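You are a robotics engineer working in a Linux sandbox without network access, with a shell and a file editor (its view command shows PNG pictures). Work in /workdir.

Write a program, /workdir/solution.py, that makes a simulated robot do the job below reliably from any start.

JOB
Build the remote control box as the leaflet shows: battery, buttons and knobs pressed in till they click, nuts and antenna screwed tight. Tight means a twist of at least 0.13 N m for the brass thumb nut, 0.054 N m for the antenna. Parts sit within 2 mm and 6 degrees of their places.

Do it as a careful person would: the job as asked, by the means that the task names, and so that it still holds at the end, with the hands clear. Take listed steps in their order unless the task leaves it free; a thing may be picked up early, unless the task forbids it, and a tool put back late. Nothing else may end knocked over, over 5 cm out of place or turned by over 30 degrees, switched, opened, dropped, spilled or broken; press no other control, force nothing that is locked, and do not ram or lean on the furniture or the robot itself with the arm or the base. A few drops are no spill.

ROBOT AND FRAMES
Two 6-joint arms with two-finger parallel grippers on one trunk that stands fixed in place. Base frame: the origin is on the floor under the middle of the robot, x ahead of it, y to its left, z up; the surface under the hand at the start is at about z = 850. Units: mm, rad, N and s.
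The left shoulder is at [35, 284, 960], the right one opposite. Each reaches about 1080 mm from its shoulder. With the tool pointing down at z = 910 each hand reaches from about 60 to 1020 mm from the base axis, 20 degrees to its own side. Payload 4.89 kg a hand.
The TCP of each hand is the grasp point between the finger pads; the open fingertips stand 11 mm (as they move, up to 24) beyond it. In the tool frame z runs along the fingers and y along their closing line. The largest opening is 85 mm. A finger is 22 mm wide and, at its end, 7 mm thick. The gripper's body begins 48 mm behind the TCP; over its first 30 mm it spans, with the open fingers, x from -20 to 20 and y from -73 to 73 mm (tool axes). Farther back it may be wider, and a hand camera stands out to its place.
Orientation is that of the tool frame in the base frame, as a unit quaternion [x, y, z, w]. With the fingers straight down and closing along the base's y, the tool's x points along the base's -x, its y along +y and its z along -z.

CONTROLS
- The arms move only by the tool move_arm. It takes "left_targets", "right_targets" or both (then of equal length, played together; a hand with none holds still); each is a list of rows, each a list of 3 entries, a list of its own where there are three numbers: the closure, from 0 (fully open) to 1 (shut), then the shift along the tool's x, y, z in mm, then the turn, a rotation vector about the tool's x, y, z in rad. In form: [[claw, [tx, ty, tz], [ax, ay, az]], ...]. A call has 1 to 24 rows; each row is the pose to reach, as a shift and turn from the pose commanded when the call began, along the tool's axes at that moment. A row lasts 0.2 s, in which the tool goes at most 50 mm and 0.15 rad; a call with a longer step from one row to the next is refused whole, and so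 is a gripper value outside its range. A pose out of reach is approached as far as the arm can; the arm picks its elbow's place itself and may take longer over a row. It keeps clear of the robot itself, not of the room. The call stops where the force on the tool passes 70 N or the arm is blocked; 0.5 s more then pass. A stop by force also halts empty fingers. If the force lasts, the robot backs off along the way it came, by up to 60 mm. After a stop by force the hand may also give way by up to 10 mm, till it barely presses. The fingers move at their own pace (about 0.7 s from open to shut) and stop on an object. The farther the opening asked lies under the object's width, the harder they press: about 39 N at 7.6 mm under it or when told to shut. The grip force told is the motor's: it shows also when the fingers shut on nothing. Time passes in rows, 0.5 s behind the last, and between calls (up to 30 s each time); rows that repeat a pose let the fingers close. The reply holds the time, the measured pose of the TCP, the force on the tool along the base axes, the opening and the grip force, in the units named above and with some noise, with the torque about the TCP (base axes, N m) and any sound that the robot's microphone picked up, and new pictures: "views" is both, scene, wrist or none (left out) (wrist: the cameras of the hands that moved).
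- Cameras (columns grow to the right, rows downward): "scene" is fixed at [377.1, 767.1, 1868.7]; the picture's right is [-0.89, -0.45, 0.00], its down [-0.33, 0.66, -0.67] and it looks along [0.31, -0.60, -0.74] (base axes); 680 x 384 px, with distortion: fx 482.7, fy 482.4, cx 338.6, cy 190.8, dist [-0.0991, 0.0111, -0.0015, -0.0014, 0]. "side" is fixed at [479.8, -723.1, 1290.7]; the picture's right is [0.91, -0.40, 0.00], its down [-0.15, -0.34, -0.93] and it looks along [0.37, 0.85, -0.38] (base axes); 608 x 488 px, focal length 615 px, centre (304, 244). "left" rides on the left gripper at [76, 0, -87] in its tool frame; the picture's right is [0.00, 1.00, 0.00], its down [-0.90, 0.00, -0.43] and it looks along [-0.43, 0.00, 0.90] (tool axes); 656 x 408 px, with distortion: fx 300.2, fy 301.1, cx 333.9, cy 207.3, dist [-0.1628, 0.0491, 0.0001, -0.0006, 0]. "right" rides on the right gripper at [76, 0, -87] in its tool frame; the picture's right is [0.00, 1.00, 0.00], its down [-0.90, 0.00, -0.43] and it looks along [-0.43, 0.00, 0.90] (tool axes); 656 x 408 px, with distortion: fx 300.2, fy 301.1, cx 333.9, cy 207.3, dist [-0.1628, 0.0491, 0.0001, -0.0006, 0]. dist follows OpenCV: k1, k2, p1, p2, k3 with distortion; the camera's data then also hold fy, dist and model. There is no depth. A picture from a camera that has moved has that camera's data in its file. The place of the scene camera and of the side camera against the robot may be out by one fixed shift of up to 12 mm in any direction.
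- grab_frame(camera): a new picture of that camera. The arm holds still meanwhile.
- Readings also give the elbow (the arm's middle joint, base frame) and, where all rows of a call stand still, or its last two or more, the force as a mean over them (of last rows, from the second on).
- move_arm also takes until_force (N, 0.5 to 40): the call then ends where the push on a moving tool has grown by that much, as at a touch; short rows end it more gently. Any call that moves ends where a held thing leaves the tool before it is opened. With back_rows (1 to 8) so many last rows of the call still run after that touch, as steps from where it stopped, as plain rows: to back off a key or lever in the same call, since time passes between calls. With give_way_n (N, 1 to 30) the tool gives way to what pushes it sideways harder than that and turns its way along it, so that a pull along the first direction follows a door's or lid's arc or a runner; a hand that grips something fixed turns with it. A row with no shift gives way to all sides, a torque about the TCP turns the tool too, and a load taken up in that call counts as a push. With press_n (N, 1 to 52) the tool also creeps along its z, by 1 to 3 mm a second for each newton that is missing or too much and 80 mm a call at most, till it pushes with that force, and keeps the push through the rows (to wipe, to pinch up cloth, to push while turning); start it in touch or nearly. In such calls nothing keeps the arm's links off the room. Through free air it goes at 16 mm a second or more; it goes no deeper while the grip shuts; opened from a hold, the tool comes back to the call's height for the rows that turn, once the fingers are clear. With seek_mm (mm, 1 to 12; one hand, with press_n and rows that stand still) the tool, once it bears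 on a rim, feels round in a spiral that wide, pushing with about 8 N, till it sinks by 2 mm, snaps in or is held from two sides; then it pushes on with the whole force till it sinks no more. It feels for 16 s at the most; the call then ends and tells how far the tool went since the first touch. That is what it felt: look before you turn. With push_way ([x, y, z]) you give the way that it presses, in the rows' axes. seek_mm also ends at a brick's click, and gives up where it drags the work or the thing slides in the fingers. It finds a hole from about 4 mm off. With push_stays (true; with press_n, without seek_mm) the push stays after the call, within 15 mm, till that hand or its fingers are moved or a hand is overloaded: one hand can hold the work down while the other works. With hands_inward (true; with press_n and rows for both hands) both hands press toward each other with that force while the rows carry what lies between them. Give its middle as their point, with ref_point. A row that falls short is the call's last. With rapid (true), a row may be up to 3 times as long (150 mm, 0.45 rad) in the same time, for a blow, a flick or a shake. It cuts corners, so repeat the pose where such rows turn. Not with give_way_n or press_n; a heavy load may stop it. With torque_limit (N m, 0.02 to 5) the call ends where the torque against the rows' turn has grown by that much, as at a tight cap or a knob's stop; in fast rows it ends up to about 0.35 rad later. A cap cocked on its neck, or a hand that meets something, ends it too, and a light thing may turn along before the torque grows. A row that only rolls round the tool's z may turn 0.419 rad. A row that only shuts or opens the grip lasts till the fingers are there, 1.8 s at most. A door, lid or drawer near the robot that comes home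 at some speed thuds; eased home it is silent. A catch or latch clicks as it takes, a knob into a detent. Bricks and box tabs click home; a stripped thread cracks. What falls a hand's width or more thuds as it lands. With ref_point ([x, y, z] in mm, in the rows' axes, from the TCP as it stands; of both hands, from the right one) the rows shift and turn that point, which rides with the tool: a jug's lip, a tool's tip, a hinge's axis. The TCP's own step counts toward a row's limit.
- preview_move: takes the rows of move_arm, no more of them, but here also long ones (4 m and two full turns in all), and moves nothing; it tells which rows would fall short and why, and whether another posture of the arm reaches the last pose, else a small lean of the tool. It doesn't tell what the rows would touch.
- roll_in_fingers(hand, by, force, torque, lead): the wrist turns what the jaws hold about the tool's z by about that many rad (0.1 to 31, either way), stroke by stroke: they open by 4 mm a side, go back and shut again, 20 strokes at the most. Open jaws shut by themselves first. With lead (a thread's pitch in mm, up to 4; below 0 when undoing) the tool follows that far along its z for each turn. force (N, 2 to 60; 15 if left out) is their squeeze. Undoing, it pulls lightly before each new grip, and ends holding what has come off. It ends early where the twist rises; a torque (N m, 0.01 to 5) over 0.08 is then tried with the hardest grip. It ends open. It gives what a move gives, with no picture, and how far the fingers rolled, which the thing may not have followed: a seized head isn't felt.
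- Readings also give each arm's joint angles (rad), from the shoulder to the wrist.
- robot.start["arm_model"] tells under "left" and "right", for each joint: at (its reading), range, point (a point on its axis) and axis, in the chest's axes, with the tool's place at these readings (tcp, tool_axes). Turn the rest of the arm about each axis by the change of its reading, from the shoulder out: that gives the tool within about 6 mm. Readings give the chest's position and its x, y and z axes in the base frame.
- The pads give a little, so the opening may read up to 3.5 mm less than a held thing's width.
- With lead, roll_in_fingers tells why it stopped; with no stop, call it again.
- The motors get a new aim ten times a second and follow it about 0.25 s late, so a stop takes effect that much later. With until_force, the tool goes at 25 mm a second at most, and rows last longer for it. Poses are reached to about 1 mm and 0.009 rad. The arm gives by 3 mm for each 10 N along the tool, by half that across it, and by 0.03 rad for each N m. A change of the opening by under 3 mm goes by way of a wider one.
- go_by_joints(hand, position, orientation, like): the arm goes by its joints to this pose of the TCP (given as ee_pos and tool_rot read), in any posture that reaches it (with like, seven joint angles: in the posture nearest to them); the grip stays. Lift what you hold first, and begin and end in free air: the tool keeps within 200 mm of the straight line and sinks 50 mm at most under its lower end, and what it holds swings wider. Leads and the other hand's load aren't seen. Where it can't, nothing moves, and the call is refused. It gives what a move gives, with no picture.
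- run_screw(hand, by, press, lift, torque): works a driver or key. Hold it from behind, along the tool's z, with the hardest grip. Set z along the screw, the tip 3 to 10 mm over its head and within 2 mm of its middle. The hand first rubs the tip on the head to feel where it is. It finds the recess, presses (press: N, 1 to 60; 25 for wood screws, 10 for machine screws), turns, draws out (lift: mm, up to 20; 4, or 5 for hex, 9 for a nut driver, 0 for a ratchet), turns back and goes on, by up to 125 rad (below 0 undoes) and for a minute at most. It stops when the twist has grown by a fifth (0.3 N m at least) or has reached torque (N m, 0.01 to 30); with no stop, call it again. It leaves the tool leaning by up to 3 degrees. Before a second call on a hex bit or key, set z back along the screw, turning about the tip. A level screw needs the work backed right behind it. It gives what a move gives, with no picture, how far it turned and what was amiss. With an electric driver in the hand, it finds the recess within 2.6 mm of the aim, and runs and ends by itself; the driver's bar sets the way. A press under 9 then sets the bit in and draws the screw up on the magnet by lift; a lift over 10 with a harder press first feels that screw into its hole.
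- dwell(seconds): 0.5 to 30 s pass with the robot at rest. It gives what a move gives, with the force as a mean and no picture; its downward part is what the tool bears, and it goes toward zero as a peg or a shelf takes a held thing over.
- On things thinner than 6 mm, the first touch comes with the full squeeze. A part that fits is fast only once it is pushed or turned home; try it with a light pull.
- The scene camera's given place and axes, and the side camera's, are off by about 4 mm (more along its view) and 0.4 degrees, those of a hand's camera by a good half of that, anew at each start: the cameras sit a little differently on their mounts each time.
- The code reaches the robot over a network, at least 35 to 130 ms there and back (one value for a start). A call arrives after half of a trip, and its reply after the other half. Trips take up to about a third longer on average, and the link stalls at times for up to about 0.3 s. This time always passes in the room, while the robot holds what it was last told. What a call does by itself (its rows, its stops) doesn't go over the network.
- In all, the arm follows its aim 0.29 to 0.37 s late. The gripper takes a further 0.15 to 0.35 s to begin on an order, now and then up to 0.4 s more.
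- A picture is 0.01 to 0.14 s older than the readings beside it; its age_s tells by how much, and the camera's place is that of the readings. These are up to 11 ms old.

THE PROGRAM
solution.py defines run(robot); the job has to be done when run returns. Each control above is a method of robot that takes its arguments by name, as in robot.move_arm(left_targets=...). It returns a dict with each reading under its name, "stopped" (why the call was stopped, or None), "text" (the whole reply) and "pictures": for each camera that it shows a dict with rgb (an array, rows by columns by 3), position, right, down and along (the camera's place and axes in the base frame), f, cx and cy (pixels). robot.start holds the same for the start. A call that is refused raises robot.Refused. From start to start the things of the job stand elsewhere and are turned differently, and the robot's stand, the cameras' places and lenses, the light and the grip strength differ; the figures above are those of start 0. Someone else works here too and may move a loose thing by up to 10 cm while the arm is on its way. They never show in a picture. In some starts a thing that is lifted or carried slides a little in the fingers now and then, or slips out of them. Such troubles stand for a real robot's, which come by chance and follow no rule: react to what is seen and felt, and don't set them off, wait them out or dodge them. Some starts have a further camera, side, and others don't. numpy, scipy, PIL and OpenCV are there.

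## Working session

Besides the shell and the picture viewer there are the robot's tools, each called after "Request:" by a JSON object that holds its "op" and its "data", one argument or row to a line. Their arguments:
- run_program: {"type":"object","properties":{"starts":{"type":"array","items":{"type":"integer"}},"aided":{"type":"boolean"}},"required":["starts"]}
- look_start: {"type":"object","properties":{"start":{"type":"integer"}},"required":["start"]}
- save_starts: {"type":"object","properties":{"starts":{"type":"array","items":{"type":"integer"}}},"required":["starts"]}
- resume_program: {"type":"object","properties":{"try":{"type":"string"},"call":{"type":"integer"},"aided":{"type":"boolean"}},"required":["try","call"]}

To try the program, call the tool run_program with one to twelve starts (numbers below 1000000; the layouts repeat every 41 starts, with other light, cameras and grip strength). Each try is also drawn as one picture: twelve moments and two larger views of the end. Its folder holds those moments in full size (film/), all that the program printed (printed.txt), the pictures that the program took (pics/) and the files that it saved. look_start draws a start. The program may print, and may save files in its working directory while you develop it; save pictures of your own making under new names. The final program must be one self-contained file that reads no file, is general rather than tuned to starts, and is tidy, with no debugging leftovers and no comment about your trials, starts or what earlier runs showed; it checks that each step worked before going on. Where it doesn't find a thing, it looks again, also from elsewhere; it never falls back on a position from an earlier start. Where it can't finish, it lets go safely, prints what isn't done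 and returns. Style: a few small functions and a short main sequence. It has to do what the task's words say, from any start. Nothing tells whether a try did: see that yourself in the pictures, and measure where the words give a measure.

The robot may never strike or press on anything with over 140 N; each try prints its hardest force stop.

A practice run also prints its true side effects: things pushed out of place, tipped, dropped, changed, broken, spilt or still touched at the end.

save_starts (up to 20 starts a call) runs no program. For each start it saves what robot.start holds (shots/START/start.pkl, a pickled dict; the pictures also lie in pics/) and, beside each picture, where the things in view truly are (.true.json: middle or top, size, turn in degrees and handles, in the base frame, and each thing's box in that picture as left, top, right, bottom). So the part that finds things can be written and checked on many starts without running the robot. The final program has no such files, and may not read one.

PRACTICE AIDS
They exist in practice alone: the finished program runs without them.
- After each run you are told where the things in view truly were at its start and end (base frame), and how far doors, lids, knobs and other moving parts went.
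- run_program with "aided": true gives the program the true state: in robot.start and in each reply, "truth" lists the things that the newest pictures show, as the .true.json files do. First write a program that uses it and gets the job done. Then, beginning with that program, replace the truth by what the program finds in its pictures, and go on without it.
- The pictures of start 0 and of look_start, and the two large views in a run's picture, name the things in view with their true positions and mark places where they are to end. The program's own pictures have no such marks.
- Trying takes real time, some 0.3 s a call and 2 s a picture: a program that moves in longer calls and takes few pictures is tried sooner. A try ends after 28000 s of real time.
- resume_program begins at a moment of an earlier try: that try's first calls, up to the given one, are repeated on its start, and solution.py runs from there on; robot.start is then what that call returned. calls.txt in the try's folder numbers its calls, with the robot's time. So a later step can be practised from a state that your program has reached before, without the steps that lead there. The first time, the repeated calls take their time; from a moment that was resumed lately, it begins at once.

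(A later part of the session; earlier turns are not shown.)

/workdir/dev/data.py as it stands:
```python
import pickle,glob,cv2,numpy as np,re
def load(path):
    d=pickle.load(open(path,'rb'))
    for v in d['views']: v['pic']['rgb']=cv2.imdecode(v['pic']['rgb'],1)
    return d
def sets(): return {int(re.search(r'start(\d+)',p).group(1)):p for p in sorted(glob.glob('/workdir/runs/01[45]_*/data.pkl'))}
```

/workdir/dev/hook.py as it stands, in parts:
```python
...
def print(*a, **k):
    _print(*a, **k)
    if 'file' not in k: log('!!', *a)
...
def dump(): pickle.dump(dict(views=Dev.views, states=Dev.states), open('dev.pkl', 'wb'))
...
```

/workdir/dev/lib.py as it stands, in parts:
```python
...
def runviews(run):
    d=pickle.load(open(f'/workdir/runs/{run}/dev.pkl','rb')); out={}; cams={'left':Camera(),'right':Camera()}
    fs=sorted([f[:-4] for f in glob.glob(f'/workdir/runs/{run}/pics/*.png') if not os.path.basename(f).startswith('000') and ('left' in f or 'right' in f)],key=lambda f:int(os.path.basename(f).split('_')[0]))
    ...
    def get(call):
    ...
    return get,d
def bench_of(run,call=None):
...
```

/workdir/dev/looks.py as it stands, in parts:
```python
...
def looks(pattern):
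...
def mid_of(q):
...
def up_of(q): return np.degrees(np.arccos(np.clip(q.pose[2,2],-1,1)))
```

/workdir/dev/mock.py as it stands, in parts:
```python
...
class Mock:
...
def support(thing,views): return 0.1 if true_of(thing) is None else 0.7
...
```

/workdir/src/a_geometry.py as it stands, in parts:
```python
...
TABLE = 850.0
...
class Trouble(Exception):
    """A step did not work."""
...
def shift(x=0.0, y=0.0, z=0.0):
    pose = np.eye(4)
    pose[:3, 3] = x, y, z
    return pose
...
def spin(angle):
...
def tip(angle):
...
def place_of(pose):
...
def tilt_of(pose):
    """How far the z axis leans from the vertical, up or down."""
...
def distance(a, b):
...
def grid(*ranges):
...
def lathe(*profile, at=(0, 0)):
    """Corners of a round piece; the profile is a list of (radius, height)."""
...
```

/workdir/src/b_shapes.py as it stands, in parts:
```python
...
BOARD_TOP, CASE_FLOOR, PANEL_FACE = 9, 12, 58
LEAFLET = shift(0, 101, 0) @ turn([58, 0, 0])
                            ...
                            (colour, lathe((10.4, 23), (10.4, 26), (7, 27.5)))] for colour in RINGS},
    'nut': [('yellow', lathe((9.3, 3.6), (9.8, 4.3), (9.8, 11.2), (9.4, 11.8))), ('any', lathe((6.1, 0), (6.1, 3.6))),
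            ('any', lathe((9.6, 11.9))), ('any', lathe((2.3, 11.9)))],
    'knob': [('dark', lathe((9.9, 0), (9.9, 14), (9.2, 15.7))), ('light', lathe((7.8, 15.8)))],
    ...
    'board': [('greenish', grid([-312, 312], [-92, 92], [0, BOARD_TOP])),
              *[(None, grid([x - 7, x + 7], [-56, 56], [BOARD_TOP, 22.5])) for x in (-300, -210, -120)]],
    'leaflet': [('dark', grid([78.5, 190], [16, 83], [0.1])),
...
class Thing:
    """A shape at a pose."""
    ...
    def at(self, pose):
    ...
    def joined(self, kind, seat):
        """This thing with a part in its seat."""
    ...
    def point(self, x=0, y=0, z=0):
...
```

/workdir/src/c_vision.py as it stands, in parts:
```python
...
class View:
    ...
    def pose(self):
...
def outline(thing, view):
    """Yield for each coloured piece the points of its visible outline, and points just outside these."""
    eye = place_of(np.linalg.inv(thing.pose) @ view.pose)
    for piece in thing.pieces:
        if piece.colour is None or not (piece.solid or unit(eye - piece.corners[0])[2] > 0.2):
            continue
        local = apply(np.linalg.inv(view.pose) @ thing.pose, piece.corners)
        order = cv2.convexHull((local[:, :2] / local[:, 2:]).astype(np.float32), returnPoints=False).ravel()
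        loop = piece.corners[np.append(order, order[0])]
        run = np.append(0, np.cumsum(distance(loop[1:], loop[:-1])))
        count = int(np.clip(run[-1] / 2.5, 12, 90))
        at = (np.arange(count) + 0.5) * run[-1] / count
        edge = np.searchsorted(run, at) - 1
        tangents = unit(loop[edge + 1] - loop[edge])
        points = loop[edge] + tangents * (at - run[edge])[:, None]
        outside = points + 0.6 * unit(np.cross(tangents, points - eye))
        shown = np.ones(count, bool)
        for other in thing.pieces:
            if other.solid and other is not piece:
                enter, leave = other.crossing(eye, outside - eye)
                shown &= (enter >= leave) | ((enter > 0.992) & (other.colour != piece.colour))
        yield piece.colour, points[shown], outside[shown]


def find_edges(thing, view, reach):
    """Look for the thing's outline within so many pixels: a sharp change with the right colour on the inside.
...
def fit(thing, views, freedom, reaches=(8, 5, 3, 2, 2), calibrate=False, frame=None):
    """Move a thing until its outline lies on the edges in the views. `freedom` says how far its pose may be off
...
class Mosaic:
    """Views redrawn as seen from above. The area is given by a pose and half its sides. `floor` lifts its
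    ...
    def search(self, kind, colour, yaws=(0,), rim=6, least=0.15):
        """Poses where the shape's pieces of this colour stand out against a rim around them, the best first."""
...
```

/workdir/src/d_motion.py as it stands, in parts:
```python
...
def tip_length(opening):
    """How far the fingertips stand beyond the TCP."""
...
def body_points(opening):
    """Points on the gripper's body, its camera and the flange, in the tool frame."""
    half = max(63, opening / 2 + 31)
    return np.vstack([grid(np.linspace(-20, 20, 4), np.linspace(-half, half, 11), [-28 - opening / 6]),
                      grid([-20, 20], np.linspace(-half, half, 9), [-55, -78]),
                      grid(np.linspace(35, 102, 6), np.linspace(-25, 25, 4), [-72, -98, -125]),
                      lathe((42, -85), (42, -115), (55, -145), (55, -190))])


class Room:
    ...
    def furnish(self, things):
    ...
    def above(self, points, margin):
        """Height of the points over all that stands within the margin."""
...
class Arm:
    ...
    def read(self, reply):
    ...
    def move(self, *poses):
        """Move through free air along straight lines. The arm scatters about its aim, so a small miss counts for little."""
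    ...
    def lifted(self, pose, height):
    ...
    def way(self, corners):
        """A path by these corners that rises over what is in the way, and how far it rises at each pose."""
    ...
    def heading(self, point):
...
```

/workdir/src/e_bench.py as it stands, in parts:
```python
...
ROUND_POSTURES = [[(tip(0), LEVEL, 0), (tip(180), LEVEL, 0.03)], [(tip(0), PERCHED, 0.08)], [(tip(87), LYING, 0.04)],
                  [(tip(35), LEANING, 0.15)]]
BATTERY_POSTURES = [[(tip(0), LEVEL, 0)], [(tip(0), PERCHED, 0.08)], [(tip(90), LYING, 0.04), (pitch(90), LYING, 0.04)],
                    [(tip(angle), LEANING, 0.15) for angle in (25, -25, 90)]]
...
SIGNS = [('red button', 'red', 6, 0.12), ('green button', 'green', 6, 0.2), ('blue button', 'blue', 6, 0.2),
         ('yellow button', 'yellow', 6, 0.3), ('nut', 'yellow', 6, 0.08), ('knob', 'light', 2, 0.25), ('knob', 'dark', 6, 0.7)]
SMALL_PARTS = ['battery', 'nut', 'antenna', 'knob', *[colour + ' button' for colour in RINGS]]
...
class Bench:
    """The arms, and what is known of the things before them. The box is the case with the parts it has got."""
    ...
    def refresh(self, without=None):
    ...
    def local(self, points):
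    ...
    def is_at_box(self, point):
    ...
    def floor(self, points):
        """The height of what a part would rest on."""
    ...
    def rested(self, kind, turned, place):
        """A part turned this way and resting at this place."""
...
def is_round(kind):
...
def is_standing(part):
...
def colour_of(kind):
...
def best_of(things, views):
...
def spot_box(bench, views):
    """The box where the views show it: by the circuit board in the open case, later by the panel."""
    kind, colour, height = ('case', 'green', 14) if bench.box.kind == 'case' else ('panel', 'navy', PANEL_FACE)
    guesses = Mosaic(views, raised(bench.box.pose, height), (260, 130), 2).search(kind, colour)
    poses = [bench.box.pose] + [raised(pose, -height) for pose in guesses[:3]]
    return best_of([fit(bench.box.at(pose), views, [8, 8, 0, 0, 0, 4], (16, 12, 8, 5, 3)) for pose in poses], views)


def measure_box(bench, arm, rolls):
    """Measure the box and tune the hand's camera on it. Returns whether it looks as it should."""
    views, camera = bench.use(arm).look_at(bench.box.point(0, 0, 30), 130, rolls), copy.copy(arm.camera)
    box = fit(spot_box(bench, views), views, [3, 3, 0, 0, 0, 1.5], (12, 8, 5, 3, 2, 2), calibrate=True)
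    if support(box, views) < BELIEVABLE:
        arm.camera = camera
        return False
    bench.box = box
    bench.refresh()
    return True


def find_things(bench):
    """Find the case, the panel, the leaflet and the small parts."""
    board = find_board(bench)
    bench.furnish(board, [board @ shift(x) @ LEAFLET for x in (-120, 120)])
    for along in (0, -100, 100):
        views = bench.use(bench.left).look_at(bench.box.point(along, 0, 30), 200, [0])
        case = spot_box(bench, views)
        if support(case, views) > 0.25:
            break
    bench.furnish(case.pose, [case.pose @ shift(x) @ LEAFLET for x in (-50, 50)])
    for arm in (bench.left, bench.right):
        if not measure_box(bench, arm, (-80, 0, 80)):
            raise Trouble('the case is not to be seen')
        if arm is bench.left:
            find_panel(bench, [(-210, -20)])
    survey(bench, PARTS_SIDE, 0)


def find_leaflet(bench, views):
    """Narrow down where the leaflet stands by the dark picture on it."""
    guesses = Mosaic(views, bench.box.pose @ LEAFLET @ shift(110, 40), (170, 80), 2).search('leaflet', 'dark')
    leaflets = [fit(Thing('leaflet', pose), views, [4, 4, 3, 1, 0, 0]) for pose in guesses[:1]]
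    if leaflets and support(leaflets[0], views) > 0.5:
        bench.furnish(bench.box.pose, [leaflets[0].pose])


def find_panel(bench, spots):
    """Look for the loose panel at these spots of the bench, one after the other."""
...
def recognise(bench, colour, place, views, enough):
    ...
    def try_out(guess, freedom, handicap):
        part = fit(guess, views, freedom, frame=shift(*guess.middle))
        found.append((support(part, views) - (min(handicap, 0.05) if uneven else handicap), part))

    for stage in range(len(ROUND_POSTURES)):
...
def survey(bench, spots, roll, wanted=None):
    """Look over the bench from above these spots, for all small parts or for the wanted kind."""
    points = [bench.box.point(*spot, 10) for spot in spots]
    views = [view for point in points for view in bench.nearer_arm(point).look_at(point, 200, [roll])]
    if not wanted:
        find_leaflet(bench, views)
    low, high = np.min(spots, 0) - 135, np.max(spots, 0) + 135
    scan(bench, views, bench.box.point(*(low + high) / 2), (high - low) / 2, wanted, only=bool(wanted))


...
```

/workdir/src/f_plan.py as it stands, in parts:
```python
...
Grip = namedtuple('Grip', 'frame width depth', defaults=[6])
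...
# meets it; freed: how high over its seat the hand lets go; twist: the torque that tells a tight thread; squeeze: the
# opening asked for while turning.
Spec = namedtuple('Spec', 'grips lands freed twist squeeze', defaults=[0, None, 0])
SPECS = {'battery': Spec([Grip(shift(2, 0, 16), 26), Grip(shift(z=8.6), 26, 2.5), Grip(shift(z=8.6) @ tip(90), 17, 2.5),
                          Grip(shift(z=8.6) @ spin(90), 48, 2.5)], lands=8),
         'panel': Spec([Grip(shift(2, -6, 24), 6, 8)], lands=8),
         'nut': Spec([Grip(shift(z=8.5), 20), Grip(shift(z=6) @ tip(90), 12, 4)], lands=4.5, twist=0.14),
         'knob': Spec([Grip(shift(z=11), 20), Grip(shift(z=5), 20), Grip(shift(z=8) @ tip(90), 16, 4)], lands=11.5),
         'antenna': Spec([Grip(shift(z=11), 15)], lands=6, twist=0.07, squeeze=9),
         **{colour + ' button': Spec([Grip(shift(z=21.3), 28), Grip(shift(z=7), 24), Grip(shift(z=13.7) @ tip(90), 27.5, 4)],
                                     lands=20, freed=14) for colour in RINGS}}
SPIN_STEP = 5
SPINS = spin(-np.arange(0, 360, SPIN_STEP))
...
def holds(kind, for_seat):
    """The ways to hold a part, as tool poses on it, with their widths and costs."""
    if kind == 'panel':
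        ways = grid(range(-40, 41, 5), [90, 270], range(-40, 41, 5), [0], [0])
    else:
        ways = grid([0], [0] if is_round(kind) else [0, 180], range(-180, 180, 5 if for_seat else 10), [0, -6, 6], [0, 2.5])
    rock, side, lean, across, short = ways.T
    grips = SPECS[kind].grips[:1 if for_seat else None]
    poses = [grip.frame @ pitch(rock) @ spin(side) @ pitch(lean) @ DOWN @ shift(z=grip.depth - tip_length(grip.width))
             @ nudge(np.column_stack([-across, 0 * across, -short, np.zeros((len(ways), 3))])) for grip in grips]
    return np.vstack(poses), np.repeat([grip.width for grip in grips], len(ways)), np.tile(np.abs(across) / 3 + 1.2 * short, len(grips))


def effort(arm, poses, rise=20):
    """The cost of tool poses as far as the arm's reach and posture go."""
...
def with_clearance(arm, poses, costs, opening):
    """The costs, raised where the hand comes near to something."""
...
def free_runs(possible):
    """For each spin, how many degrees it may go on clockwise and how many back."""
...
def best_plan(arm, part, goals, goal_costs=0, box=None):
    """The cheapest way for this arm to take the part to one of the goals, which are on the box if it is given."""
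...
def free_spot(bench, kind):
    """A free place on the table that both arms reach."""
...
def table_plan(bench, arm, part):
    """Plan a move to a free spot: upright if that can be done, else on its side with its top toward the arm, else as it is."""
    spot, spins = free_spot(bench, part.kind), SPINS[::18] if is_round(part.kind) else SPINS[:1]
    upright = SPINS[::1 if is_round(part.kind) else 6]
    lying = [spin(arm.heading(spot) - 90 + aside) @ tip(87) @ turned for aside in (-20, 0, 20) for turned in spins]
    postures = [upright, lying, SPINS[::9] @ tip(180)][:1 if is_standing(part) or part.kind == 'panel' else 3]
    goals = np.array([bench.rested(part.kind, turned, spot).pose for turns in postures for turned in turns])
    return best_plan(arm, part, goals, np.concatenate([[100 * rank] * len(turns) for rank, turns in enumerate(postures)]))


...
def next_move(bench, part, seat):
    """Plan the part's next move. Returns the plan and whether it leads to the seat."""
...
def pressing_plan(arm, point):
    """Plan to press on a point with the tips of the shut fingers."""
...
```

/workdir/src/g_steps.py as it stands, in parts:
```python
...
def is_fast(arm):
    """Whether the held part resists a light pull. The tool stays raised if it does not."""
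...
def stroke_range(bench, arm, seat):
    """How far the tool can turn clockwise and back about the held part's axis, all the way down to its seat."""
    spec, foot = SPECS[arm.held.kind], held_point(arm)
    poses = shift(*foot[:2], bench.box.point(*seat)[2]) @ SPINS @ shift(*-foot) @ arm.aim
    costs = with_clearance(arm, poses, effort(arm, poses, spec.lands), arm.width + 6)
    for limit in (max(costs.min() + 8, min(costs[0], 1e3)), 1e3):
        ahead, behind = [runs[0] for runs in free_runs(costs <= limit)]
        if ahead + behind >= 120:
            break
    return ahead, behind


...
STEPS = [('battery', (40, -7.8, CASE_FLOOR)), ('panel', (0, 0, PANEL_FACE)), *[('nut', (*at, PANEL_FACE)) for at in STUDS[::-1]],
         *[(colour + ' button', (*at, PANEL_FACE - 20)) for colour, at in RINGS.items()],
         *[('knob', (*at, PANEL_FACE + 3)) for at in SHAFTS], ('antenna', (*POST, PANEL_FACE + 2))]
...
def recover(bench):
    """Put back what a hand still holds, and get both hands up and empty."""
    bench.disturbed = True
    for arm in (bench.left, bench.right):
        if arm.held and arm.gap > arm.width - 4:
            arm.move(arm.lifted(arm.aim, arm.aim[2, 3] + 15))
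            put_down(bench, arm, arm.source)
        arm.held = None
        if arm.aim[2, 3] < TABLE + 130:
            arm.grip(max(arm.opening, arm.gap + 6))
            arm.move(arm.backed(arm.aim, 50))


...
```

View /workdir/v/a.png

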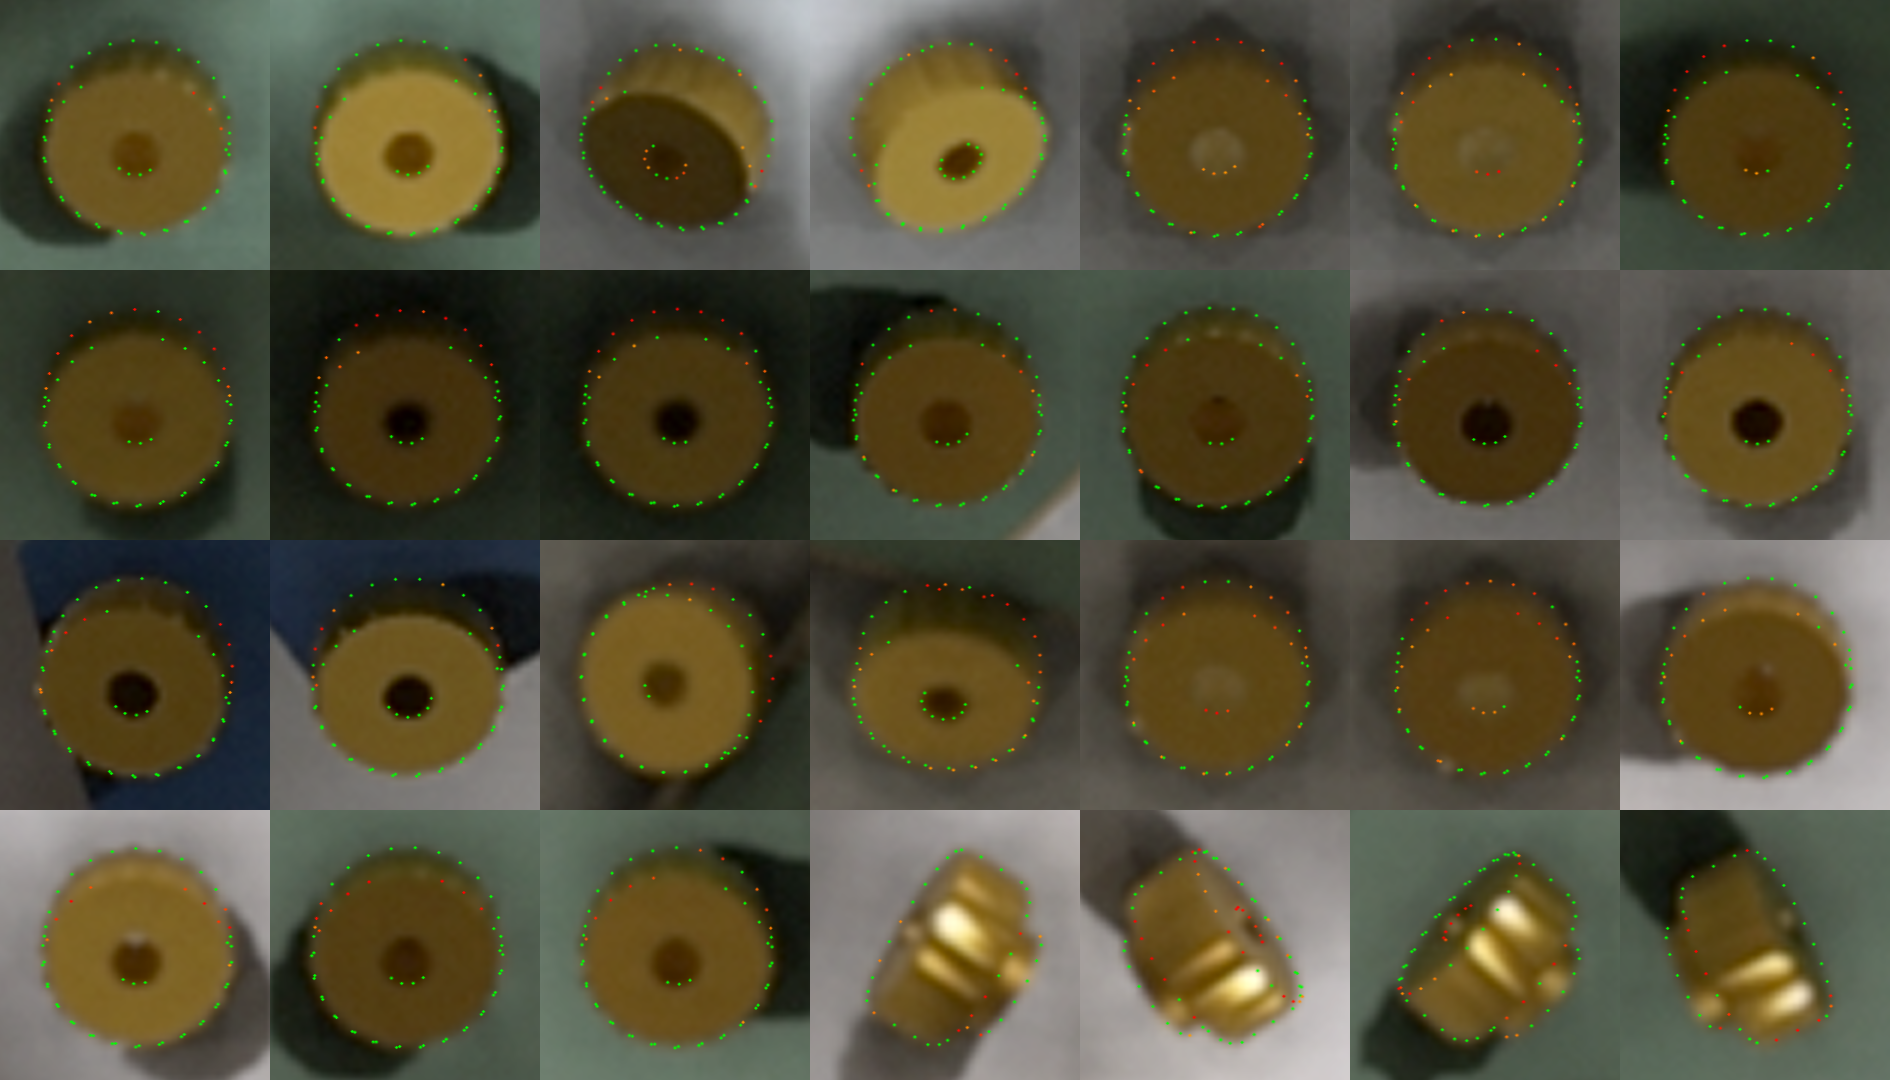

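```bash
cd /workdir; python3 - <<'E'
p='src/b_shapes.py'; s=open(p).read()
s=s.replace("""lathe((9.3, 3.6), (9.8, 4.3), (9.8, 11.2), (9.4, 11.8))), ('any', lathe((6.1, 0), (6.1, 3.6))),
            ('any', lathe((9.6, 11.9))), ('any', lathe((2.3, 11.9)))],""","""lathe((9.2, 3.6), (9.7, 4.3), (9.8, 11.3), (9.4, 11.9))), ('any', lathe((6, 0), (6, 3.6))),
            ('any', lathe((9.6, 12))), ('any', lathe((2.4, 12)))],""")
open(p,'w').write(s)
p='src/c_vision.py'; s=open(p).read()
s=s.replace("& (other.colour != piece.colour))","& (other.colour != piece.colour or piece.colour == 'any'))")
open(p,'w').write(s)
E
cat > dev/t_hyp.py <<'E'
from looks import *
import sys
out=[]; last=None; part=int(sys.argv[1])
L=list(looks('01[89]_*')); seen=set(); M=[]
for x in L:
    key=(x[0],tuple(np.round(np.array(x[3]['centre'])/8)),x[3].get('tilt',0)//20)
    if key not in seen and (x[0][:3]=='019' or x[3].get('tilt',0)>5): seen.add(key); M.append(x)
for run,calls,kind,t in M[part::2]:
    if run!=last: get,d=runviews(run); last=run
    V=[get(c) for c in calls]; b=bench_of(run,calls[0]); c=np.array(t['centre'],float); colour=colour_of(kind)
    area=shift(*c[:2],TABLE); mos=Mosaic(V,area,(45,45),1,lambda p:b.floor(p)+15)
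    P=[place_of(p) for sign,shade,rim,least in SIGNS if colour_of(sign)==colour for p in mos.search(sign,shade,rim=rim,least=least)]
    P=[p for p in P if distance(p[:2],c[:2])<30]
    if not P: print('no sign',run,calls,kind); continue
    place=P[0]; H=[]
    for stage in range(4):
        for k in [k for k in SMALL_PARTS if colour_of(k)==colour]:
            for j,(tipped,freedom,handicap) in enumerate((ROUND_POSTURES if is_round(k) else BATTERY_POSTURES)[stage]):
                for yaw in [0] if is_round(k) and tilt_of(tipped)<1 else range(0,360,30):
                    g=b.rested(k,spin(yaw)@tipped,place); q=fit(g,V,freedom,frame=shift(*g.middle))
                    clear,miss=np.hstack([find_edges(q,v,3)[3:] for v in V]); H.append(dict(kind=k,stage=stage,j=j,up=up_of(q),err=distance(mid_of(q),c),S=(clear*np.exp(-(miss/1.5)**2)).sum(),N=len(clear)))
    out.append(dict(run=run,calls=calls,kind=kind,tilt=t.get('tilt',0),z=c[2]-b.floor(c),H=H,uneven=b.is_at_box(place) or np.ptp(b.floor(place+lathe((18,0))))>3))
pickle.dump(out,open(f'/tmp/hyp{part}.pkl','wb')); print(len(out))
E
cd dev; export OMP_NUM_THREADS=1; (python3 t_hyp.py 0 & python3 t_hyp.py 1; wait)
```

```text
61
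62
```

```bash
cd /workdir/dev; cat > t_hyp2.py <<'E'
import pickle,numpy as np
D=pickle.load(open('/tmp/hyp0.pkl','rb'))+pickle.load(open('/tmp/hyp1.pkl','rb'))
def right(h,d):
    up=h['up'] if d['kind']!='battery' else min(h['up'],180-h['up']); t=d['tilt'] if d['kind']!='battery' else min(d['tilt'],180-d['tilt'])
    return h['kind']==d['kind'] and abs(up-t)<15 and h['err']<4
def cls(h): return ('up' if h['stage']==0 and h['j']==0 else 'down' if h['stage']==0 else ['','perch','lie','lean'][h['stage']])
for name,f in (('share',lambda h,d:h['S']/(h['N']+12)),('llr.3',lambda h,d:(h['S']-0.3*h['N'])/max(g['N'] for g in d['H'] if g['kind']==d['kind'] and g['stage']==0)+0.3)):
    print(name)
    for kind in ('nut','knob','button','battery','antenna'):
        rows=[]
        for d in D:
            if kind not in d['kind']: continue
            good=[h for h in d['H'] if right(h,d)]; bad=[h for h in d['H'] if not right(h,d)]
            if not good: print('   none right',d['run'],d['calls'],d['kind'],d['tilt']); continue
            if d['tilt']<3: good=[h for h in good if h['stage']==0] or good
            g=max(good,key=lambda h:f(h,d)); m={}
            for h in bad: c=cls(h) if h['kind']==d['kind'] else 'other'; m[c]=min(m.get(c,9),f(g,d)-f(h,d))
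            rows.append((d,g,m))
        S=[r for r in rows if r[0]['tilt']<3]
        print(' ',kind,len(S),'standing score min %.2f'%min(f(r[1],r[0]) for r in S),{c:[round(x,2) for x in sorted(r[2][c] for r in S if c in r[2])[:3]] for c in ('down','perch','lie','lean','other')}.__repr__().replace('np.float64',''))
        for d,g,m in rows:
            if d['tilt']>=3: print('      ',d['run'][2:],d['calls'][0],'T',d['tilt'],cls(g),'%.2f'%f(g,d),'unev' if d['uneven'] else '',' '.join(f'{c} {v:.2f}' for c,v in m.items()))
E
python3 t_hyp2.py
```

```text
share
   none right 019_start20 [149, 151, 154] nut 6
  nut 30 standing score min 0.48 {'down': [(0.2), (0.21), (0.24)], 'perch': [], 'lie': [(0.07), (0.11), (0.12)], 'lean': [(-0.02), (-0.0), (-0.0)], 'other': [(0.2), (0.25), (0.26)]}
       9_start27 207 T 90 lie 0.61  up 0.25 down 0.31 other 0.16 perch 0.25 lie 0.25 lean 0.20
       8_start21 163 T 18 lean 0.68 unev up 0.16 down 0.46 other 0.38 perch 0.16 lie 0.30 lean 0.23
       8_start8 226 T 11 lean 0.55 unev down 0.40 other 0.28 lie 0.21 lean 0.11
       9_start21 116 T 18 lean 0.69 unev up 0.16 down 0.49 other 0.38 perch 0.15 lie 0.33 lean 0.24
       9_start21 347 T 46 lean 0.66  up 0.29 down 0.37 other 0.42 perch 0.29 lie 0.28 lean 0.22
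       9_start27 178 T 90 lie 0.58  up 0.21 down 0.27 other 0.20 perch 0.20 lean 0.17
       9_start27 226 T 90 lie 0.62  up 0.24 down 0.37 other 0.35 perch 0.25 lean 0.25
   none right 019_start4 [303, 305, 307] knob 86
  knob 20 standing score min 0.41 {'down': [(0.04), (0.08), (0.08)], 'perch': [], 'lie': [(0.16), (0.23), (0.23)], 'lean': [(0.07), (0.08), (0.14)], 'other': []}
       9_start4 321 T 86 lie 0.78  up 0.49 down 0.38 perch 0.49 lean 0.41
       9_start8 321 T 25 lean 0.67 unev up 0.23 down 0.29 perch 0.22 lie 0.30 lean 0.24
       8_start4 567 T 86 lie 0.76  up 0.46 down 0.35 perch 0.45 lean 0.33
       9_start4 475 T 86 lie 0.68  up 0.38 down 0.27 perch 0.39 lean 0.28
   none right 018_start14 [382, 384, 387] yellow button 83
  button 30 standing score min 0.44 {'down': [(0.06), (0.09), (0.13)], 'perch': [], 'lie': [(0.13), (0.14), (0.15)], 'lean': [(-0.06), (-0.01), (-0.01)], 'other': [(0.19), (0.25), (0.26)]}
       8_start21 454 T 83 lie 0.46  up 0.14 down 0.21 perch 0.15 lie 0.24 lean 0.07
       8_start33 437 T 83 lie 0.58  other 0.31 up 0.13 down 0.34 perch 0.12 lean 0.15
       9_start3 267 T 83 lie 0.67  up 0.38 down 0.40 perch 0.36 lie 0.41 lean 0.20
       8_start27 408 T 180 down 0.69  other 0.38 up 0.18 perch 0.18 lie 0.18 lean 0.22
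       8_start33 386 T 180 down 0.50  up 0.05 perch 0.03 lie 0.17 lean 0.05
       9_start3 171 T 83 lie 0.73  up 0.44 down 0.47 perch 0.46 lie 0.46 lean 0.22
   none right 018_start21 [72, 74] battery 180
  battery 11 standing score min 0.55 {'down': [], 'perch': [(0.14), (0.17), (0.21)], 'lie': [(0.14), (0.2), (0.24)], 'lean': [(0.07), (0.11), (0.13)], 'other': [(0.3), (0.3), (0.32)]}
       8_start3 93 T 92 lean 0.62 unev up 0.46 other 0.46 perch 0.36 lie 0.27 lean 0.34
       8_start8 26 T 25 lean 0.66 unev up 0.34 other 0.45 perch 0.23 lie 0.35 lean 0.26
       9_start38 26 T 15 lean 0.39  up 0.05 other 0.16 perch -0.02 lie 0.13 lean 0.02
       9_start8 26 T 25 lean 0.69 unev up 0.31 other 0.38 perch 0.33 lie 0.22 lean 0.20
       8_start21 46 T 180 perch 0.73  up 0.22 other 0.49 perch 0.20 lie 0.39 lean 0.19
  antenna 6 standing score min 0.57 {'down': [(0.31), (0.32), (0.43)], 'perch': [], 'lie': [(0.34), (0.42), (0.44)], 'lean': [(0.28), (0.28), (0.31)], 'other': [(0.32), (0.4), (0.41)]}
llr.3
   none right 019_start20 [149, 151, 154] nut 6
  nut 30 standing score min 0.51 {'down': [(0.21), (0.22), (0.25)], 'perch': [], 'lie': [(0.12), (0.13), (0.15)], 'lean': [(-0.01), (-0.01), (-0.01)], 'other': [(0.22), (0.26), (0.27)]}
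       9_start27 207 T 90 lie 0.56  up 0.18 down 0.24 other 0.10 perch 0.19 lie 0.20 lean 0.13
       8_start21 163 T 18 lean 0.73 unev up 0.17 down 0.47 other 0.40 perch 0.17 lie 0.36 lean 0.24
       8_start8 226 T 11 lean 0.59 unev down 0.38 other 0.29 lie 0.23 lean 0.11
       9_start21 116 T 18 lean 0.73 unev up 0.17 down 0.49 other 0.40 perch 0.17 lie 0.37 lean 0.25
       9_start21 347 T 46 lean 0.73  up 0.34 down 0.41 other 0.47 perch 0.34 lie 0.34 lean 0.26
       9_start27 178 T 90 lie 0.54  up 0.15 down 0.22 other 0.14 perch 0.14 lean 0.10
       9_start27 226 T 90 lie 0.58  up 0.17 down 0.30 other 0.29 perch 0.18 lean 0.17
   none right 019_start4 [303, 305, 307] knob 86
  knob 20 standing score min 0.46 {'down': [(0.2), (0.21), (0.22)], 'perch': [], 'lie': [(0.16), (0.24), (0.29)], 'lean': [(0.08), (0.09), (0.16)], 'other': []}
       9_start4 321 T 86 lie 0.72  up 0.41 down 0.33 perch 0.41 lean 0.33
       9_start8 321 T 25 lean 0.71 unev up 0.24 down 0.33 perch 0.23 lie 0.33 lean 0.25
       8_start4 567 T 86 lie 0.71  up 0.37 down 0.30 perch 0.37 lean 0.25
       9_start4 475 T 86 lie 0.66  up 0.35 down 0.27 perch 0.35 lean 0.24
   none right 018_start14 [382, 384, 387] yellow button 83
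  button 30 standing score min 0.49 {'down': [(0.07), (0.1), (0.14)], 'perch': [], 'lie': [(0.14), (0.15), (0.16)], 'lean': [(-0.11), (-0.05), (-0.04)], 'other': [(0.23), (0.28), (0.3)]}
       8_start21 454 T 83 lie 0.55  up 0.20 down 0.27 perch 0.21 lie 0.33 lean 0.11
       8_start33 437 T 83 lie 0.66  other 0.38 up 0.17 down 0.39 perch 0.16 lean 0.18
       9_start3 267 T 83 lie 0.84  up 0.52 down 0.55 perch 0.51 lie 0.57 lean 0.29
       8_start27 408 T 180 down 0.77  other 0.42 up 0.20 perch 0.20 lie 0.20 lean 0.25
       8_start33 386 T 180 down 0.52  up 0.03 perch 0.01 lie 0.16 lean 0.05
       9_start3 171 T 83 lie 0.93  up 0.61 down 0.64 perch 0.63 lie 0.64 lean 0.32
   none right 018_start21 [72, 74] battery 180
  battery 11 standing score min 0.56 {'down': [], 'perch': [(0.13), (0.17), (0.2)], 'lie': [(0.15), (0.2), (0.22)], 'lean': [(0.06), (0.1), (0.13)], 'other': [(0.26), (0.28), (0.29)]}
       8_start3 93 T 92 lean 0.59 unev up 0.42 other 0.35 perch 0.32 lie 0.24 lean 0.30
       8_start8 26 T 25 lean 0.67 unev up 0.34 other 0.41 perch 0.24 lie 0.36 lean 0.26
       9_start38 26 T 15 lean 0.40  up 0.05 other 0.12 perch -0.02 lie 0.13 lean 0.03
       9_start8 26 T 25 lean 0.69 unev up 0.28 other 0.36 perch 0.30 lie 0.20 lean 0.17
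       8_start21 46 T 180 perch 0.73  up 0.18 other 0.44 perch 0.16 lie 0.38 lean 0.16
  antenna 6 standing score min 0.62 {'down': [(0.33), (0.34), (0.46)], 'perch': [], 'lie': [(0.36), (0.44), (0.48)], 'lean': [(0.31), (0.31), (0.34)], 'other': [(0.34), (0.4), (0.43)]}
```

```bash
cd /workdir; cat > dev/t_rib.py <<'E'
from lib import *
ims=[]
for s in (14,33,0):
    get,d=runviews(f'019_start{s}'); ks=sorted(d['states']); st=d['states'][ks[2]]
    V=[get(v['call']) for v in d['views'] if v['call']<=ks[2] and v['seats']>=1 and v['arm']=='left'][-2:] if s!=14 else [get(v['call']) for v in d['views'] if 320<v['call']<326]
    m=Mosaic(V,st['box']@shift(-200,0,21),(125,100),0.4); n=sum(x for _,x in m.layers); rgb=sum(r*x[...,None] for r,x in m.layers)/np.maximum(n,1)[...,None]
    im=(255*np.clip(rgb/255,0,1)**0.5).astype(np.uint8); P=lambda x,y:(int((x+325)/0.4),int((y+100)/0.4))
    for x in (-121.5,-201.5,-298.5): cv2.rectangle(im,P(x-5.5,-53),P(x+5.5,53),(255,0,0),1)
    ims.append(im[::-1])
cv2.imwrite('/workdir/v/a.png',np.hstack(ims)[:,:,::-1])
E
cd dev; python3 t_rib.py
```

```text
(no output)
```

View /workdir/v/a.png

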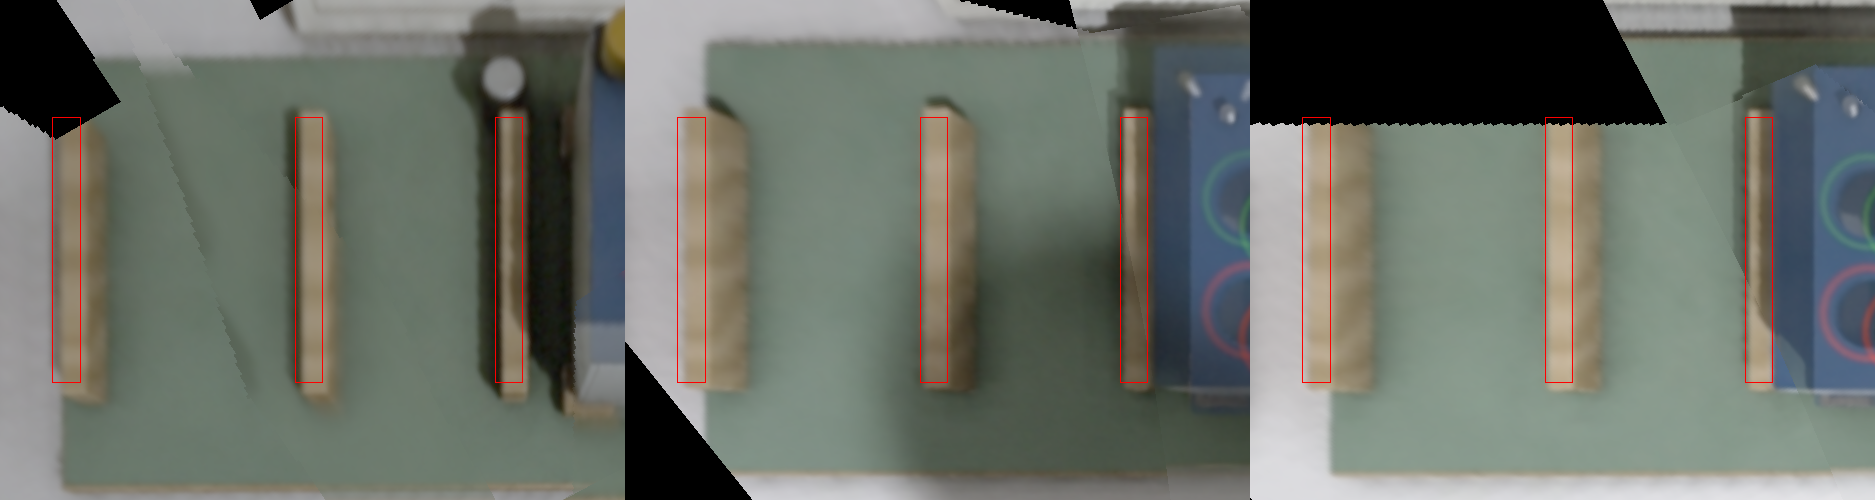

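```bash
cd /workdir; cp -r src old/src_019; python3 - <<'E'
def sub(p,*pairs):
    s=open(p).read()
    for a,b in pairs:
        assert s.count(a)==1,(p,a,s.count(a)); s=s.replace(a,b)
    open(p,'w').write(s)
sub('src/b_shapes.py',("grid([x - 7, x + 7], [-56, 56], [BOARD_TOP, 22.5])) for x in (-300, -210, -120)]","grid([x - 5.5, x + 5.5], [-55.5, 55.5], [BOARD_TOP, 22.5])) for x in (-296, -200.5, -120.5)]"))
sub('src/d_motion.py',("""    half = max(63, opening / 2 + 31)
    return np.vstack([grid(np.linspace(-20, 20, 4), np.linspace(-half, half, 11), [-28 - opening / 6]),
                      grid([-20, 20], np.linspace(-half, half, 9), [-55, -78]),
""","""    half, level = opening / 2, tip_length(opening) - 50
    links = np.linspace([half + 33, level], [63 + opening / 8, -60 - opening / 3.3], 5)
    return np.vstack([grid(np.linspace(-20, 20, 4), np.linspace(-half - 20, half + 20, 7), [level]),
                      [(x, side * y, z) for y, z in links for x in (-14, 0, 14) for side in (-1, 1)],
                      grid([-20, 20], np.linspace(-40, 40, 7), [-48, -63, -78]),
"""))
sub('src/e_bench.py',
("""    \"\"\"Measure the box and tune the hand's camera on it. Returns whether it looks as it should.\"\"\"""","""    \"\"\"Measure the box and tune the hand's camera on it. Returns the views, or none if the box does not look right.\"\"\""""),
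("        arm.camera = camera\n        return False\n    bench.box = box\n    bench.refresh()\n    return True","        arm.camera = camera\n        return []\n    bench.box = box\n    bench.refresh()\n    return views"),
("""    bench.furnish(case.pose, [case.pose @ shift(x) @ LEAFLET for x in (-50, 50)])
    for arm in (bench.left, bench.right):
        if not measure_box(bench, arm, (-80, 0, 80)):
            raise Trouble('the case is not to be seen')
        if arm is bench.left:
            find_panel(bench, [(-210, -20)])
""","""    bench.furnish(case.pose, [case.pose @ shift(x) @ LEAFLET for x in (-80, 50)])
    for arm in (bench.left, bench.right):
        near_views = measure_box(bench, arm, (-80, 0, 80))
        if not near_views:
            raise Trouble('the case is not to be seen')
        views += near_views
        find_leaflet(bench, views)
        if arm is bench.left:
            find_panel(bench, [(-210, -20)])
"""),
("for pose in guesses[:1]]\n    if leaflets and support(leaflets[0], views) > 0.5:\n        bench.furnish(bench.box.pose, [leaflets[0].pose])","for pose in guesses[:3]]\n    if leaflets and support(best_of(leaflets, views), views) > 0.55:\n        bench.furnish(bench.box.pose, [best_of(leaflets, views).pose])"),
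("    if not wanted:\n        find_leaflet(bench, views)\n",""),
("""        found.append((support(part, views) - (min(handicap, 0.05) if uneven else handicap), part))
""","""        capless = part.kind == 'knob' and part.pose[2, 2] < -0.9
        found.append((support(part, views) - (min(handicap, 0.05) if uneven else handicap) - 0.07 * capless, part))
"""))
sub('src/f_plan.py',
("range(-180, 180, 5 if for_seat else 10)","range(-65, 66, 5) if for_seat else range(-180, 180, 5)"),
("""    \"\"\"Plan a move to a free spot: upright if that can be done, else on its side with its top toward the arm, else as it is.\"\"\"
    spot, spins = free_spot(bench, part.kind), SPINS[::18] if is_round(part.kind) else SPINS[:1]
    upright = SPINS[::1 if is_round(part.kind) else 6]
    lying = [spin(arm.heading(spot) - 90 + aside) @ tip(87) @ turned for aside in (-20, 0, 20) for turned in spins]
    postures = [upright, lying, SPINS[::9] @ tip(180)][:1 if is_standing(part) or part.kind == 'panel' else 3]
    goals = np.array([bench.rested(part.kind, turned, spot).pose for turns in postures for turned in turns])
    return best_plan(arm, part, goals, np.concatenate([[100 * rank] * len(turns) for rank, turns in enumerate(postures)]))
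""","""    \"\"\"Plan a move to a free spot: upright or so that it falls upright if that can be done, else on its side, else upside down.\"\"\"
    spot, rights = free_spot(bench, part.kind), SPECS[part.kind].rights
    upright = [(SPINS[::3], 0)]
    tilted = [(SPINS[::6] @ way(share * rights), 20 * abs(share)) for way in ([pitch] if is_round(part.kind) else [pitch, tip])
              for share in (-1, -0.5, 0.5, 1)]
    lying = [(SPINS[::9] @ way(side * 87), 100) for way in (pitch, tip) for side in (1, -1)]
    postures = upright if is_standing(part) or part.kind == 'panel' else upright + tilted + lying + [(SPINS[::9] @ tip(180), 200)]
    goals, costs = zip(*[(bench.rested(part.kind, turned, spot).pose, cost) for turns, cost in postures for turned in turns])
    return best_plan(arm, part, np.array(goals), np.array(costs))
"""),
("""# opening asked for while turning.
Spec = namedtuple('Spec', 'grips lands freed twist squeeze', defaults=[0, None, 0])""","""# opening asked for while turning; rights: the tilt from which it falls back upright.
Spec = namedtuple('Spec', 'grips lands freed twist squeeze rights', defaults=[0, None, 0, 22])"""),
("twist=0.07, squeeze=9)","twist=0.07, squeeze=9, rights=5)"),
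("lands=20, freed=14)","lands=20, freed=14, rights=16)"),
("Grip(shift(z=6) @ tip(90), 12, 4)]","Grip(shift(z=6) @ tip(90), 12, 6)]"))
sub('src/g_steps.py',
("""    poses = shift(*foot[:2], bench.box.point(*seat)[2]) @ SPINS @ shift(*-foot) @ arm.aim
    costs = with_clearance(arm, poses, effort(arm, poses, spec.lands), arm.width + 6)
    for limit in (max(costs.min() + 8, min(costs[0], 1e3)), 1e3):
        ahead, behind = [runs[0] for runs in free_runs(costs <= limit)]
        if ahead + behind >= 120:
            break
    return ahead, behind
""","""    poses = shift(*foot[:2], bench.box.point(*seat)[2] + 2) @ SPINS @ shift(*-foot) @ arm.aim
    costs = with_clearance(arm, poses, effort(arm, poses, spec.lands), arm.width + 6)
    for limit in (max(costs.min() + 8, costs[0]), np.inf):
        ahead, behind = [runs[0] for runs in free_runs(np.isfinite(costs) & (costs <= limit))]
        if ahead + behind >= 120:
            break
    if ahead + behind < 20:
        raise Trouble(f'there is no room to turn the {arm.held.kind}')
    return ahead, behind
"""),
("""        if arm.held and arm.gap > arm.width - 4:
            arm.move(arm.lifted(arm.aim, arm.aim[2, 3] + 15))
""","""        if arm.held and arm.gap > arm.width - 4 and not is_fast(arm):
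            arm.move(arm.lifted(arm.aim, arm.aim[2, 3] + 15))
"""))
E
cat > dev/cover.py <<'E'
"""planner coverage for dropped parts: cover.py seed count"""
import sys; seed,count=int(sys.argv[1]),int(sys.argv[2]); only=sys.argv[3:]; sys.argv=['x']; sys.path[:0]=['/workdir/dev']
import mock as m; from mock import *
rng=np.random.default_rng(seed)
def setup(s,step):
    m.M=M=Mock(s); b=Bench(M); b.furnish(M.C,[M.C@LEAFLET]); parts=list(M.parts)
    for kind,seat in STEPS[:step]:
        b.box=(Thing('closed case',b.box.pose) if kind=='panel' else b.box).joined(kind,seat); b.seats.append(seat); parts.remove([p for p in parts if p.kind==kind][0])
    part=[p for p in parts if p.kind==STEPS[step][0]][0]; parts.remove(part); b.loose=parts; b.refresh(); return b,part
def settle(b,part):
    up=np.degrees(np.arccos(part.pose[2,2]))
    if up<40: x=part.pose[:3,0]; return b.rested(part.kind,spin(np.degrees(np.arctan2(x[1],x[0]))),part.middle)
    return part
def play(b,part,seat):
    out=[]
    for _ in range(5):
        b.loose.append(part); plan,direct=next_move(b,part,seat); b.loose.remove(part)
        if plan.cost==np.inf:
            c=part.corners; top=np.append(c[:,:2].mean(0),c[:,2].max())
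            return out+['DRAG' if min(pressing_plan(a,top).cost for a in (b.left,b.right))<np.inf else 'STUCK']
        if direct: return out+[f'seat{plan.cost:.0f}']
        part=part.at(plan.put@np.linalg.inv(plan.hold)); out.append(f'{plan.arm.name[0]}{plan.cost:.0f}:{tilt_of(plan.pick):.0f}/{tilt_of(plan.put):.0f}>{np.degrees(np.arccos(part.pose[2,2])):.0f}'); part=settle(b,part)
    return out+['LOOP']
if __name__=='__main__':
  for _ in range(count):
    s=int(rng.integers(40)); step=int(rng.choice([i for i in (0,2,3,4,7,8,10,11) if not only or any(o in STEPS[i][0] for o in only)])); b,src=setup(s,step); kind,seat=STEPS[step]
    for _ in range(200):
        u=rng.random(); place=src.point()*(1-u)+b.box.point(*seat)*u+np.append(rng.normal(0,25,2),0)
        post=rng.choice(['up','down','lie','lie']) if kind!='antenna' else 'lie'
        part=b.rested(kind,spin(rng.uniform(0,360))@{'up':tip(0),'down':tip(180),'lie':tip(87 if is_round(kind) else 90)}[post],place)
        pts=np.vstack([part.corners,part.middle]); fl=b.floor(pts)
        if np.ptp(fl)<1 and (pts[:,2]-b.room.above(pts,1)-fl).max()<2: break
    t=time.process_time(); r=play(b,part,seat)
    print(s,kind[-6:],post,b.local(part.middle).round(0),*r,f'cpu {time.process_time()-t:.0f}',flush=True)
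E
cat > dev/t14b.py <<'E'
import sys; sys.argv=['x','0','0']; sys.path[:0]=['/workdir/dev']
from cover import *
for step in (1,2,4,10):
    b,_=setup(14,step); b.loose=[p for p in b.loose if b.local(p.point())[0]>0 or p.kind=='panel']; part=Thing('knob',b.box.pose@shift(-125.8,64.9,9)); print(step,play(b,part,STEPS[10][1]))
E
(timeout 500 python3 dev/cover.py 1 25 > /tmp/c1.txt 2>&1 & python3 dev/t14b.py;  timeout 450 python3 dev/cover.py 2 22 > /tmp/c2.txt 2>&1; wait); cat /tmp/c1.txt /tmp/c2.txt | sort -k2,3
```

```text
1 ['DRAG']
2 ['DRAG']
4 ['DRAG']
10 ['DRAG']
  up=np.degrees(np.arccos(part.pose[2,2]))
  up=np.degrees(np.arccos(part.pose[2,2]))
/workdir/dev/cover.py:11: RuntimeWarning: invalid value encountered in arccos
/workdir/dev/cover.py:11: RuntimeWarning: invalid value encountered in arccos
/workdir/dev/cover.py:22: RuntimeWarning: invalid value encountered in arccos
/workdir/dev/cover.py:22: RuntimeWarning: invalid value encountered in arccos
18 attery down [248. -33.  15.] r142:40/53>87 r26:42/45>0 seat6 cpu 17
20 attery down [155.  21.  15.] l144:30/63>87 l27:42/45>0 seat6 cpu 16
10 attery lie [112.  53.  22.] r54:5/63>22 seat6 cpu 6
15 attery lie [227. -72.  22.] r29:55/35>0 seat7 cpu 2
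21 attery lie [132. -12.  22.] r48:10/58>22 seat6 cpu 11
33 attery lie [159. -47.  22.] r44:15/64>11 seat5 cpu 7
15 attery up [144.  -2.  20.] seat18 cpu 1
18 button down [155. -10.  18.] r128:40/53>87 l26:57/30>0 seat1 cpu 4
20 button down [171.  66.  18.] l129:40/53>87 l27:32/55>0 seat1 cpu 3
12 button lie [122.  19.  23.] l112:3/3>87 l27:57/30>0 seat9 cpu 32
13 button lie [-17.  15.  72.] l35:22/65>0 seat3 cpu 10
2 button lie [53. 26. 72.] r32:27/60>nan seat1 cpu 8
3 button lie [-59.  26.  72.] r53:9/64>16 seat2 cpu 2
3 button lie [264.   9.  23.] r114:18/18>87 r26:37/50>0 seat1 cpu 32
24 button up [31.  2. 76.] seat1 cpu 1
38 button up [170.  38.  27.] seat8 cpu 0
34 knob down [124. -14.  15.] r209:0/0>180 r200:0/0>180 r200:0/0>180 r200:0/0>180 r200:0/0>180 LOOP cpu 50
38 knob down [277.  55.  15.] r200:0/0>180 r200:0/0>180 r200:0/0>180 r200:0/0>180 r200:0/0>180 LOOP cpu 45
0 knob lie [282.  36.  19.] r83:10/63>22 seat1 cpu 34
10 knob lie [75. -1. 68.] r35:47/40>0 seat2 cpu 8
14 knob lie [-38.  46.  68.] l110:13/13>87 l36:42/34>11 seat2 cpu 7
18 knob lie [112.  53.  19.] r67:22/65>nan seat3 cpu 21
19 knob lie [123.  12.  19.] l111:15/3>87 l32:62/25>0 seat2 cpu 40
21 knob lie [97. 69. 19.] r118:10/3>87 r32:62/25>0 seat2 cpu 55
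24 knob lie [136.  -9.  19.] r61:5/63>22 seat3 cpu 16
33 knob lie [133.  29.  19.] r73:32/33>22 seat2 cpu 15
18 knob up [227. -63.  19.] seat3 cpu 1
38 knob up [112. -39.  19.] seat19 cpu 4
6 knob up [170. -11.  19.] seat2 cpu 0
1 ntenna lie [263. -10.  17.] r52:57/25>5 seat53 cpu 16
21 ntenna lie [259. -22.  17.] r101:2/2>87 r102:2/2>87 r102:2/2>87 r102:2/2>87 r102:2/2>87 LOOP cpu 26
22 ntenna lie [133.  35.  17.] r131:27/27>87 r102:2/2>87 r102:2/2>87 r102:2/2>87 r102:2/2>87 LOOP cpu 37
25 ntenna lie [255.  39.  17.] r102:2/2>87 r102:2/2>87 r102:2/2>87 r102:2/2>87 r102:2/2>87 LOOP cpu 31
33 ntenna lie [166.  14.  17.] r105:3/3>87 l38:62/25>0 seat58 cpu 26
35 ntenna lie [242.  19.  17.] r39:62/25>0 seat53 cpu 18
36 ntenna lie [225.  26.  17.] r102:2/2>87 l38:62/25>0 seat53 cpu 22
30 nut down [56. 77. 13.] DRAG cpu 5
17 nut lie [290. -36.  19.] r42:42/34>11 seat35 cpu 12
18 nut lie [-32. -30.  68.] r105:3/3>87 r37:42/34>11 seat31 cpu 17
25 nut lie [ 56. -15.  68.] r42:42/34>11 seat33 cpu 11
3 nut lie [109.  54.  19.] r50:27/38>22 seat31 cpu 13
31 nut lie [262. 216.  10.] r124:14/13>87 l36:42/34>11 seat90 cpu 31
33 nut lie [222. 217.  10.] STUCK cpu 38
39 nut lie [233. -47.  19.] r43:7/58>22 seat32 cpu 9
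6 nut lie [-25.  75.  19.] DRAG cpu 38
2 nut up [261.  76.  17.] seat36 cpu 5
33 nut up [ 1. 71. 17.] seat52 cpu 10
  part=part.at(plan.put@np.linalg.inv(plan.hold)); out.append(f'{plan.arm.name[0]}{plan.cost:.0f}:{tilt_of(plan.pick):.0f}/{tilt_of(plan.put):.0f}>{np.degrees(np.arccos(part.pose[2,2])):.0f}'); part=settle(b,part)
  part=part.at(plan.put@np.linalg.inv(plan.hold)); out.append(f'{plan.arm.name[0]}{plan.cost:.0f}:{tilt_of(plan.pick):.0f}/{tilt_of(plan.put):.0f}>{np.degrees(np.arccos(part.pose[2,2])):.0f}'); part=settle(b,part)
```

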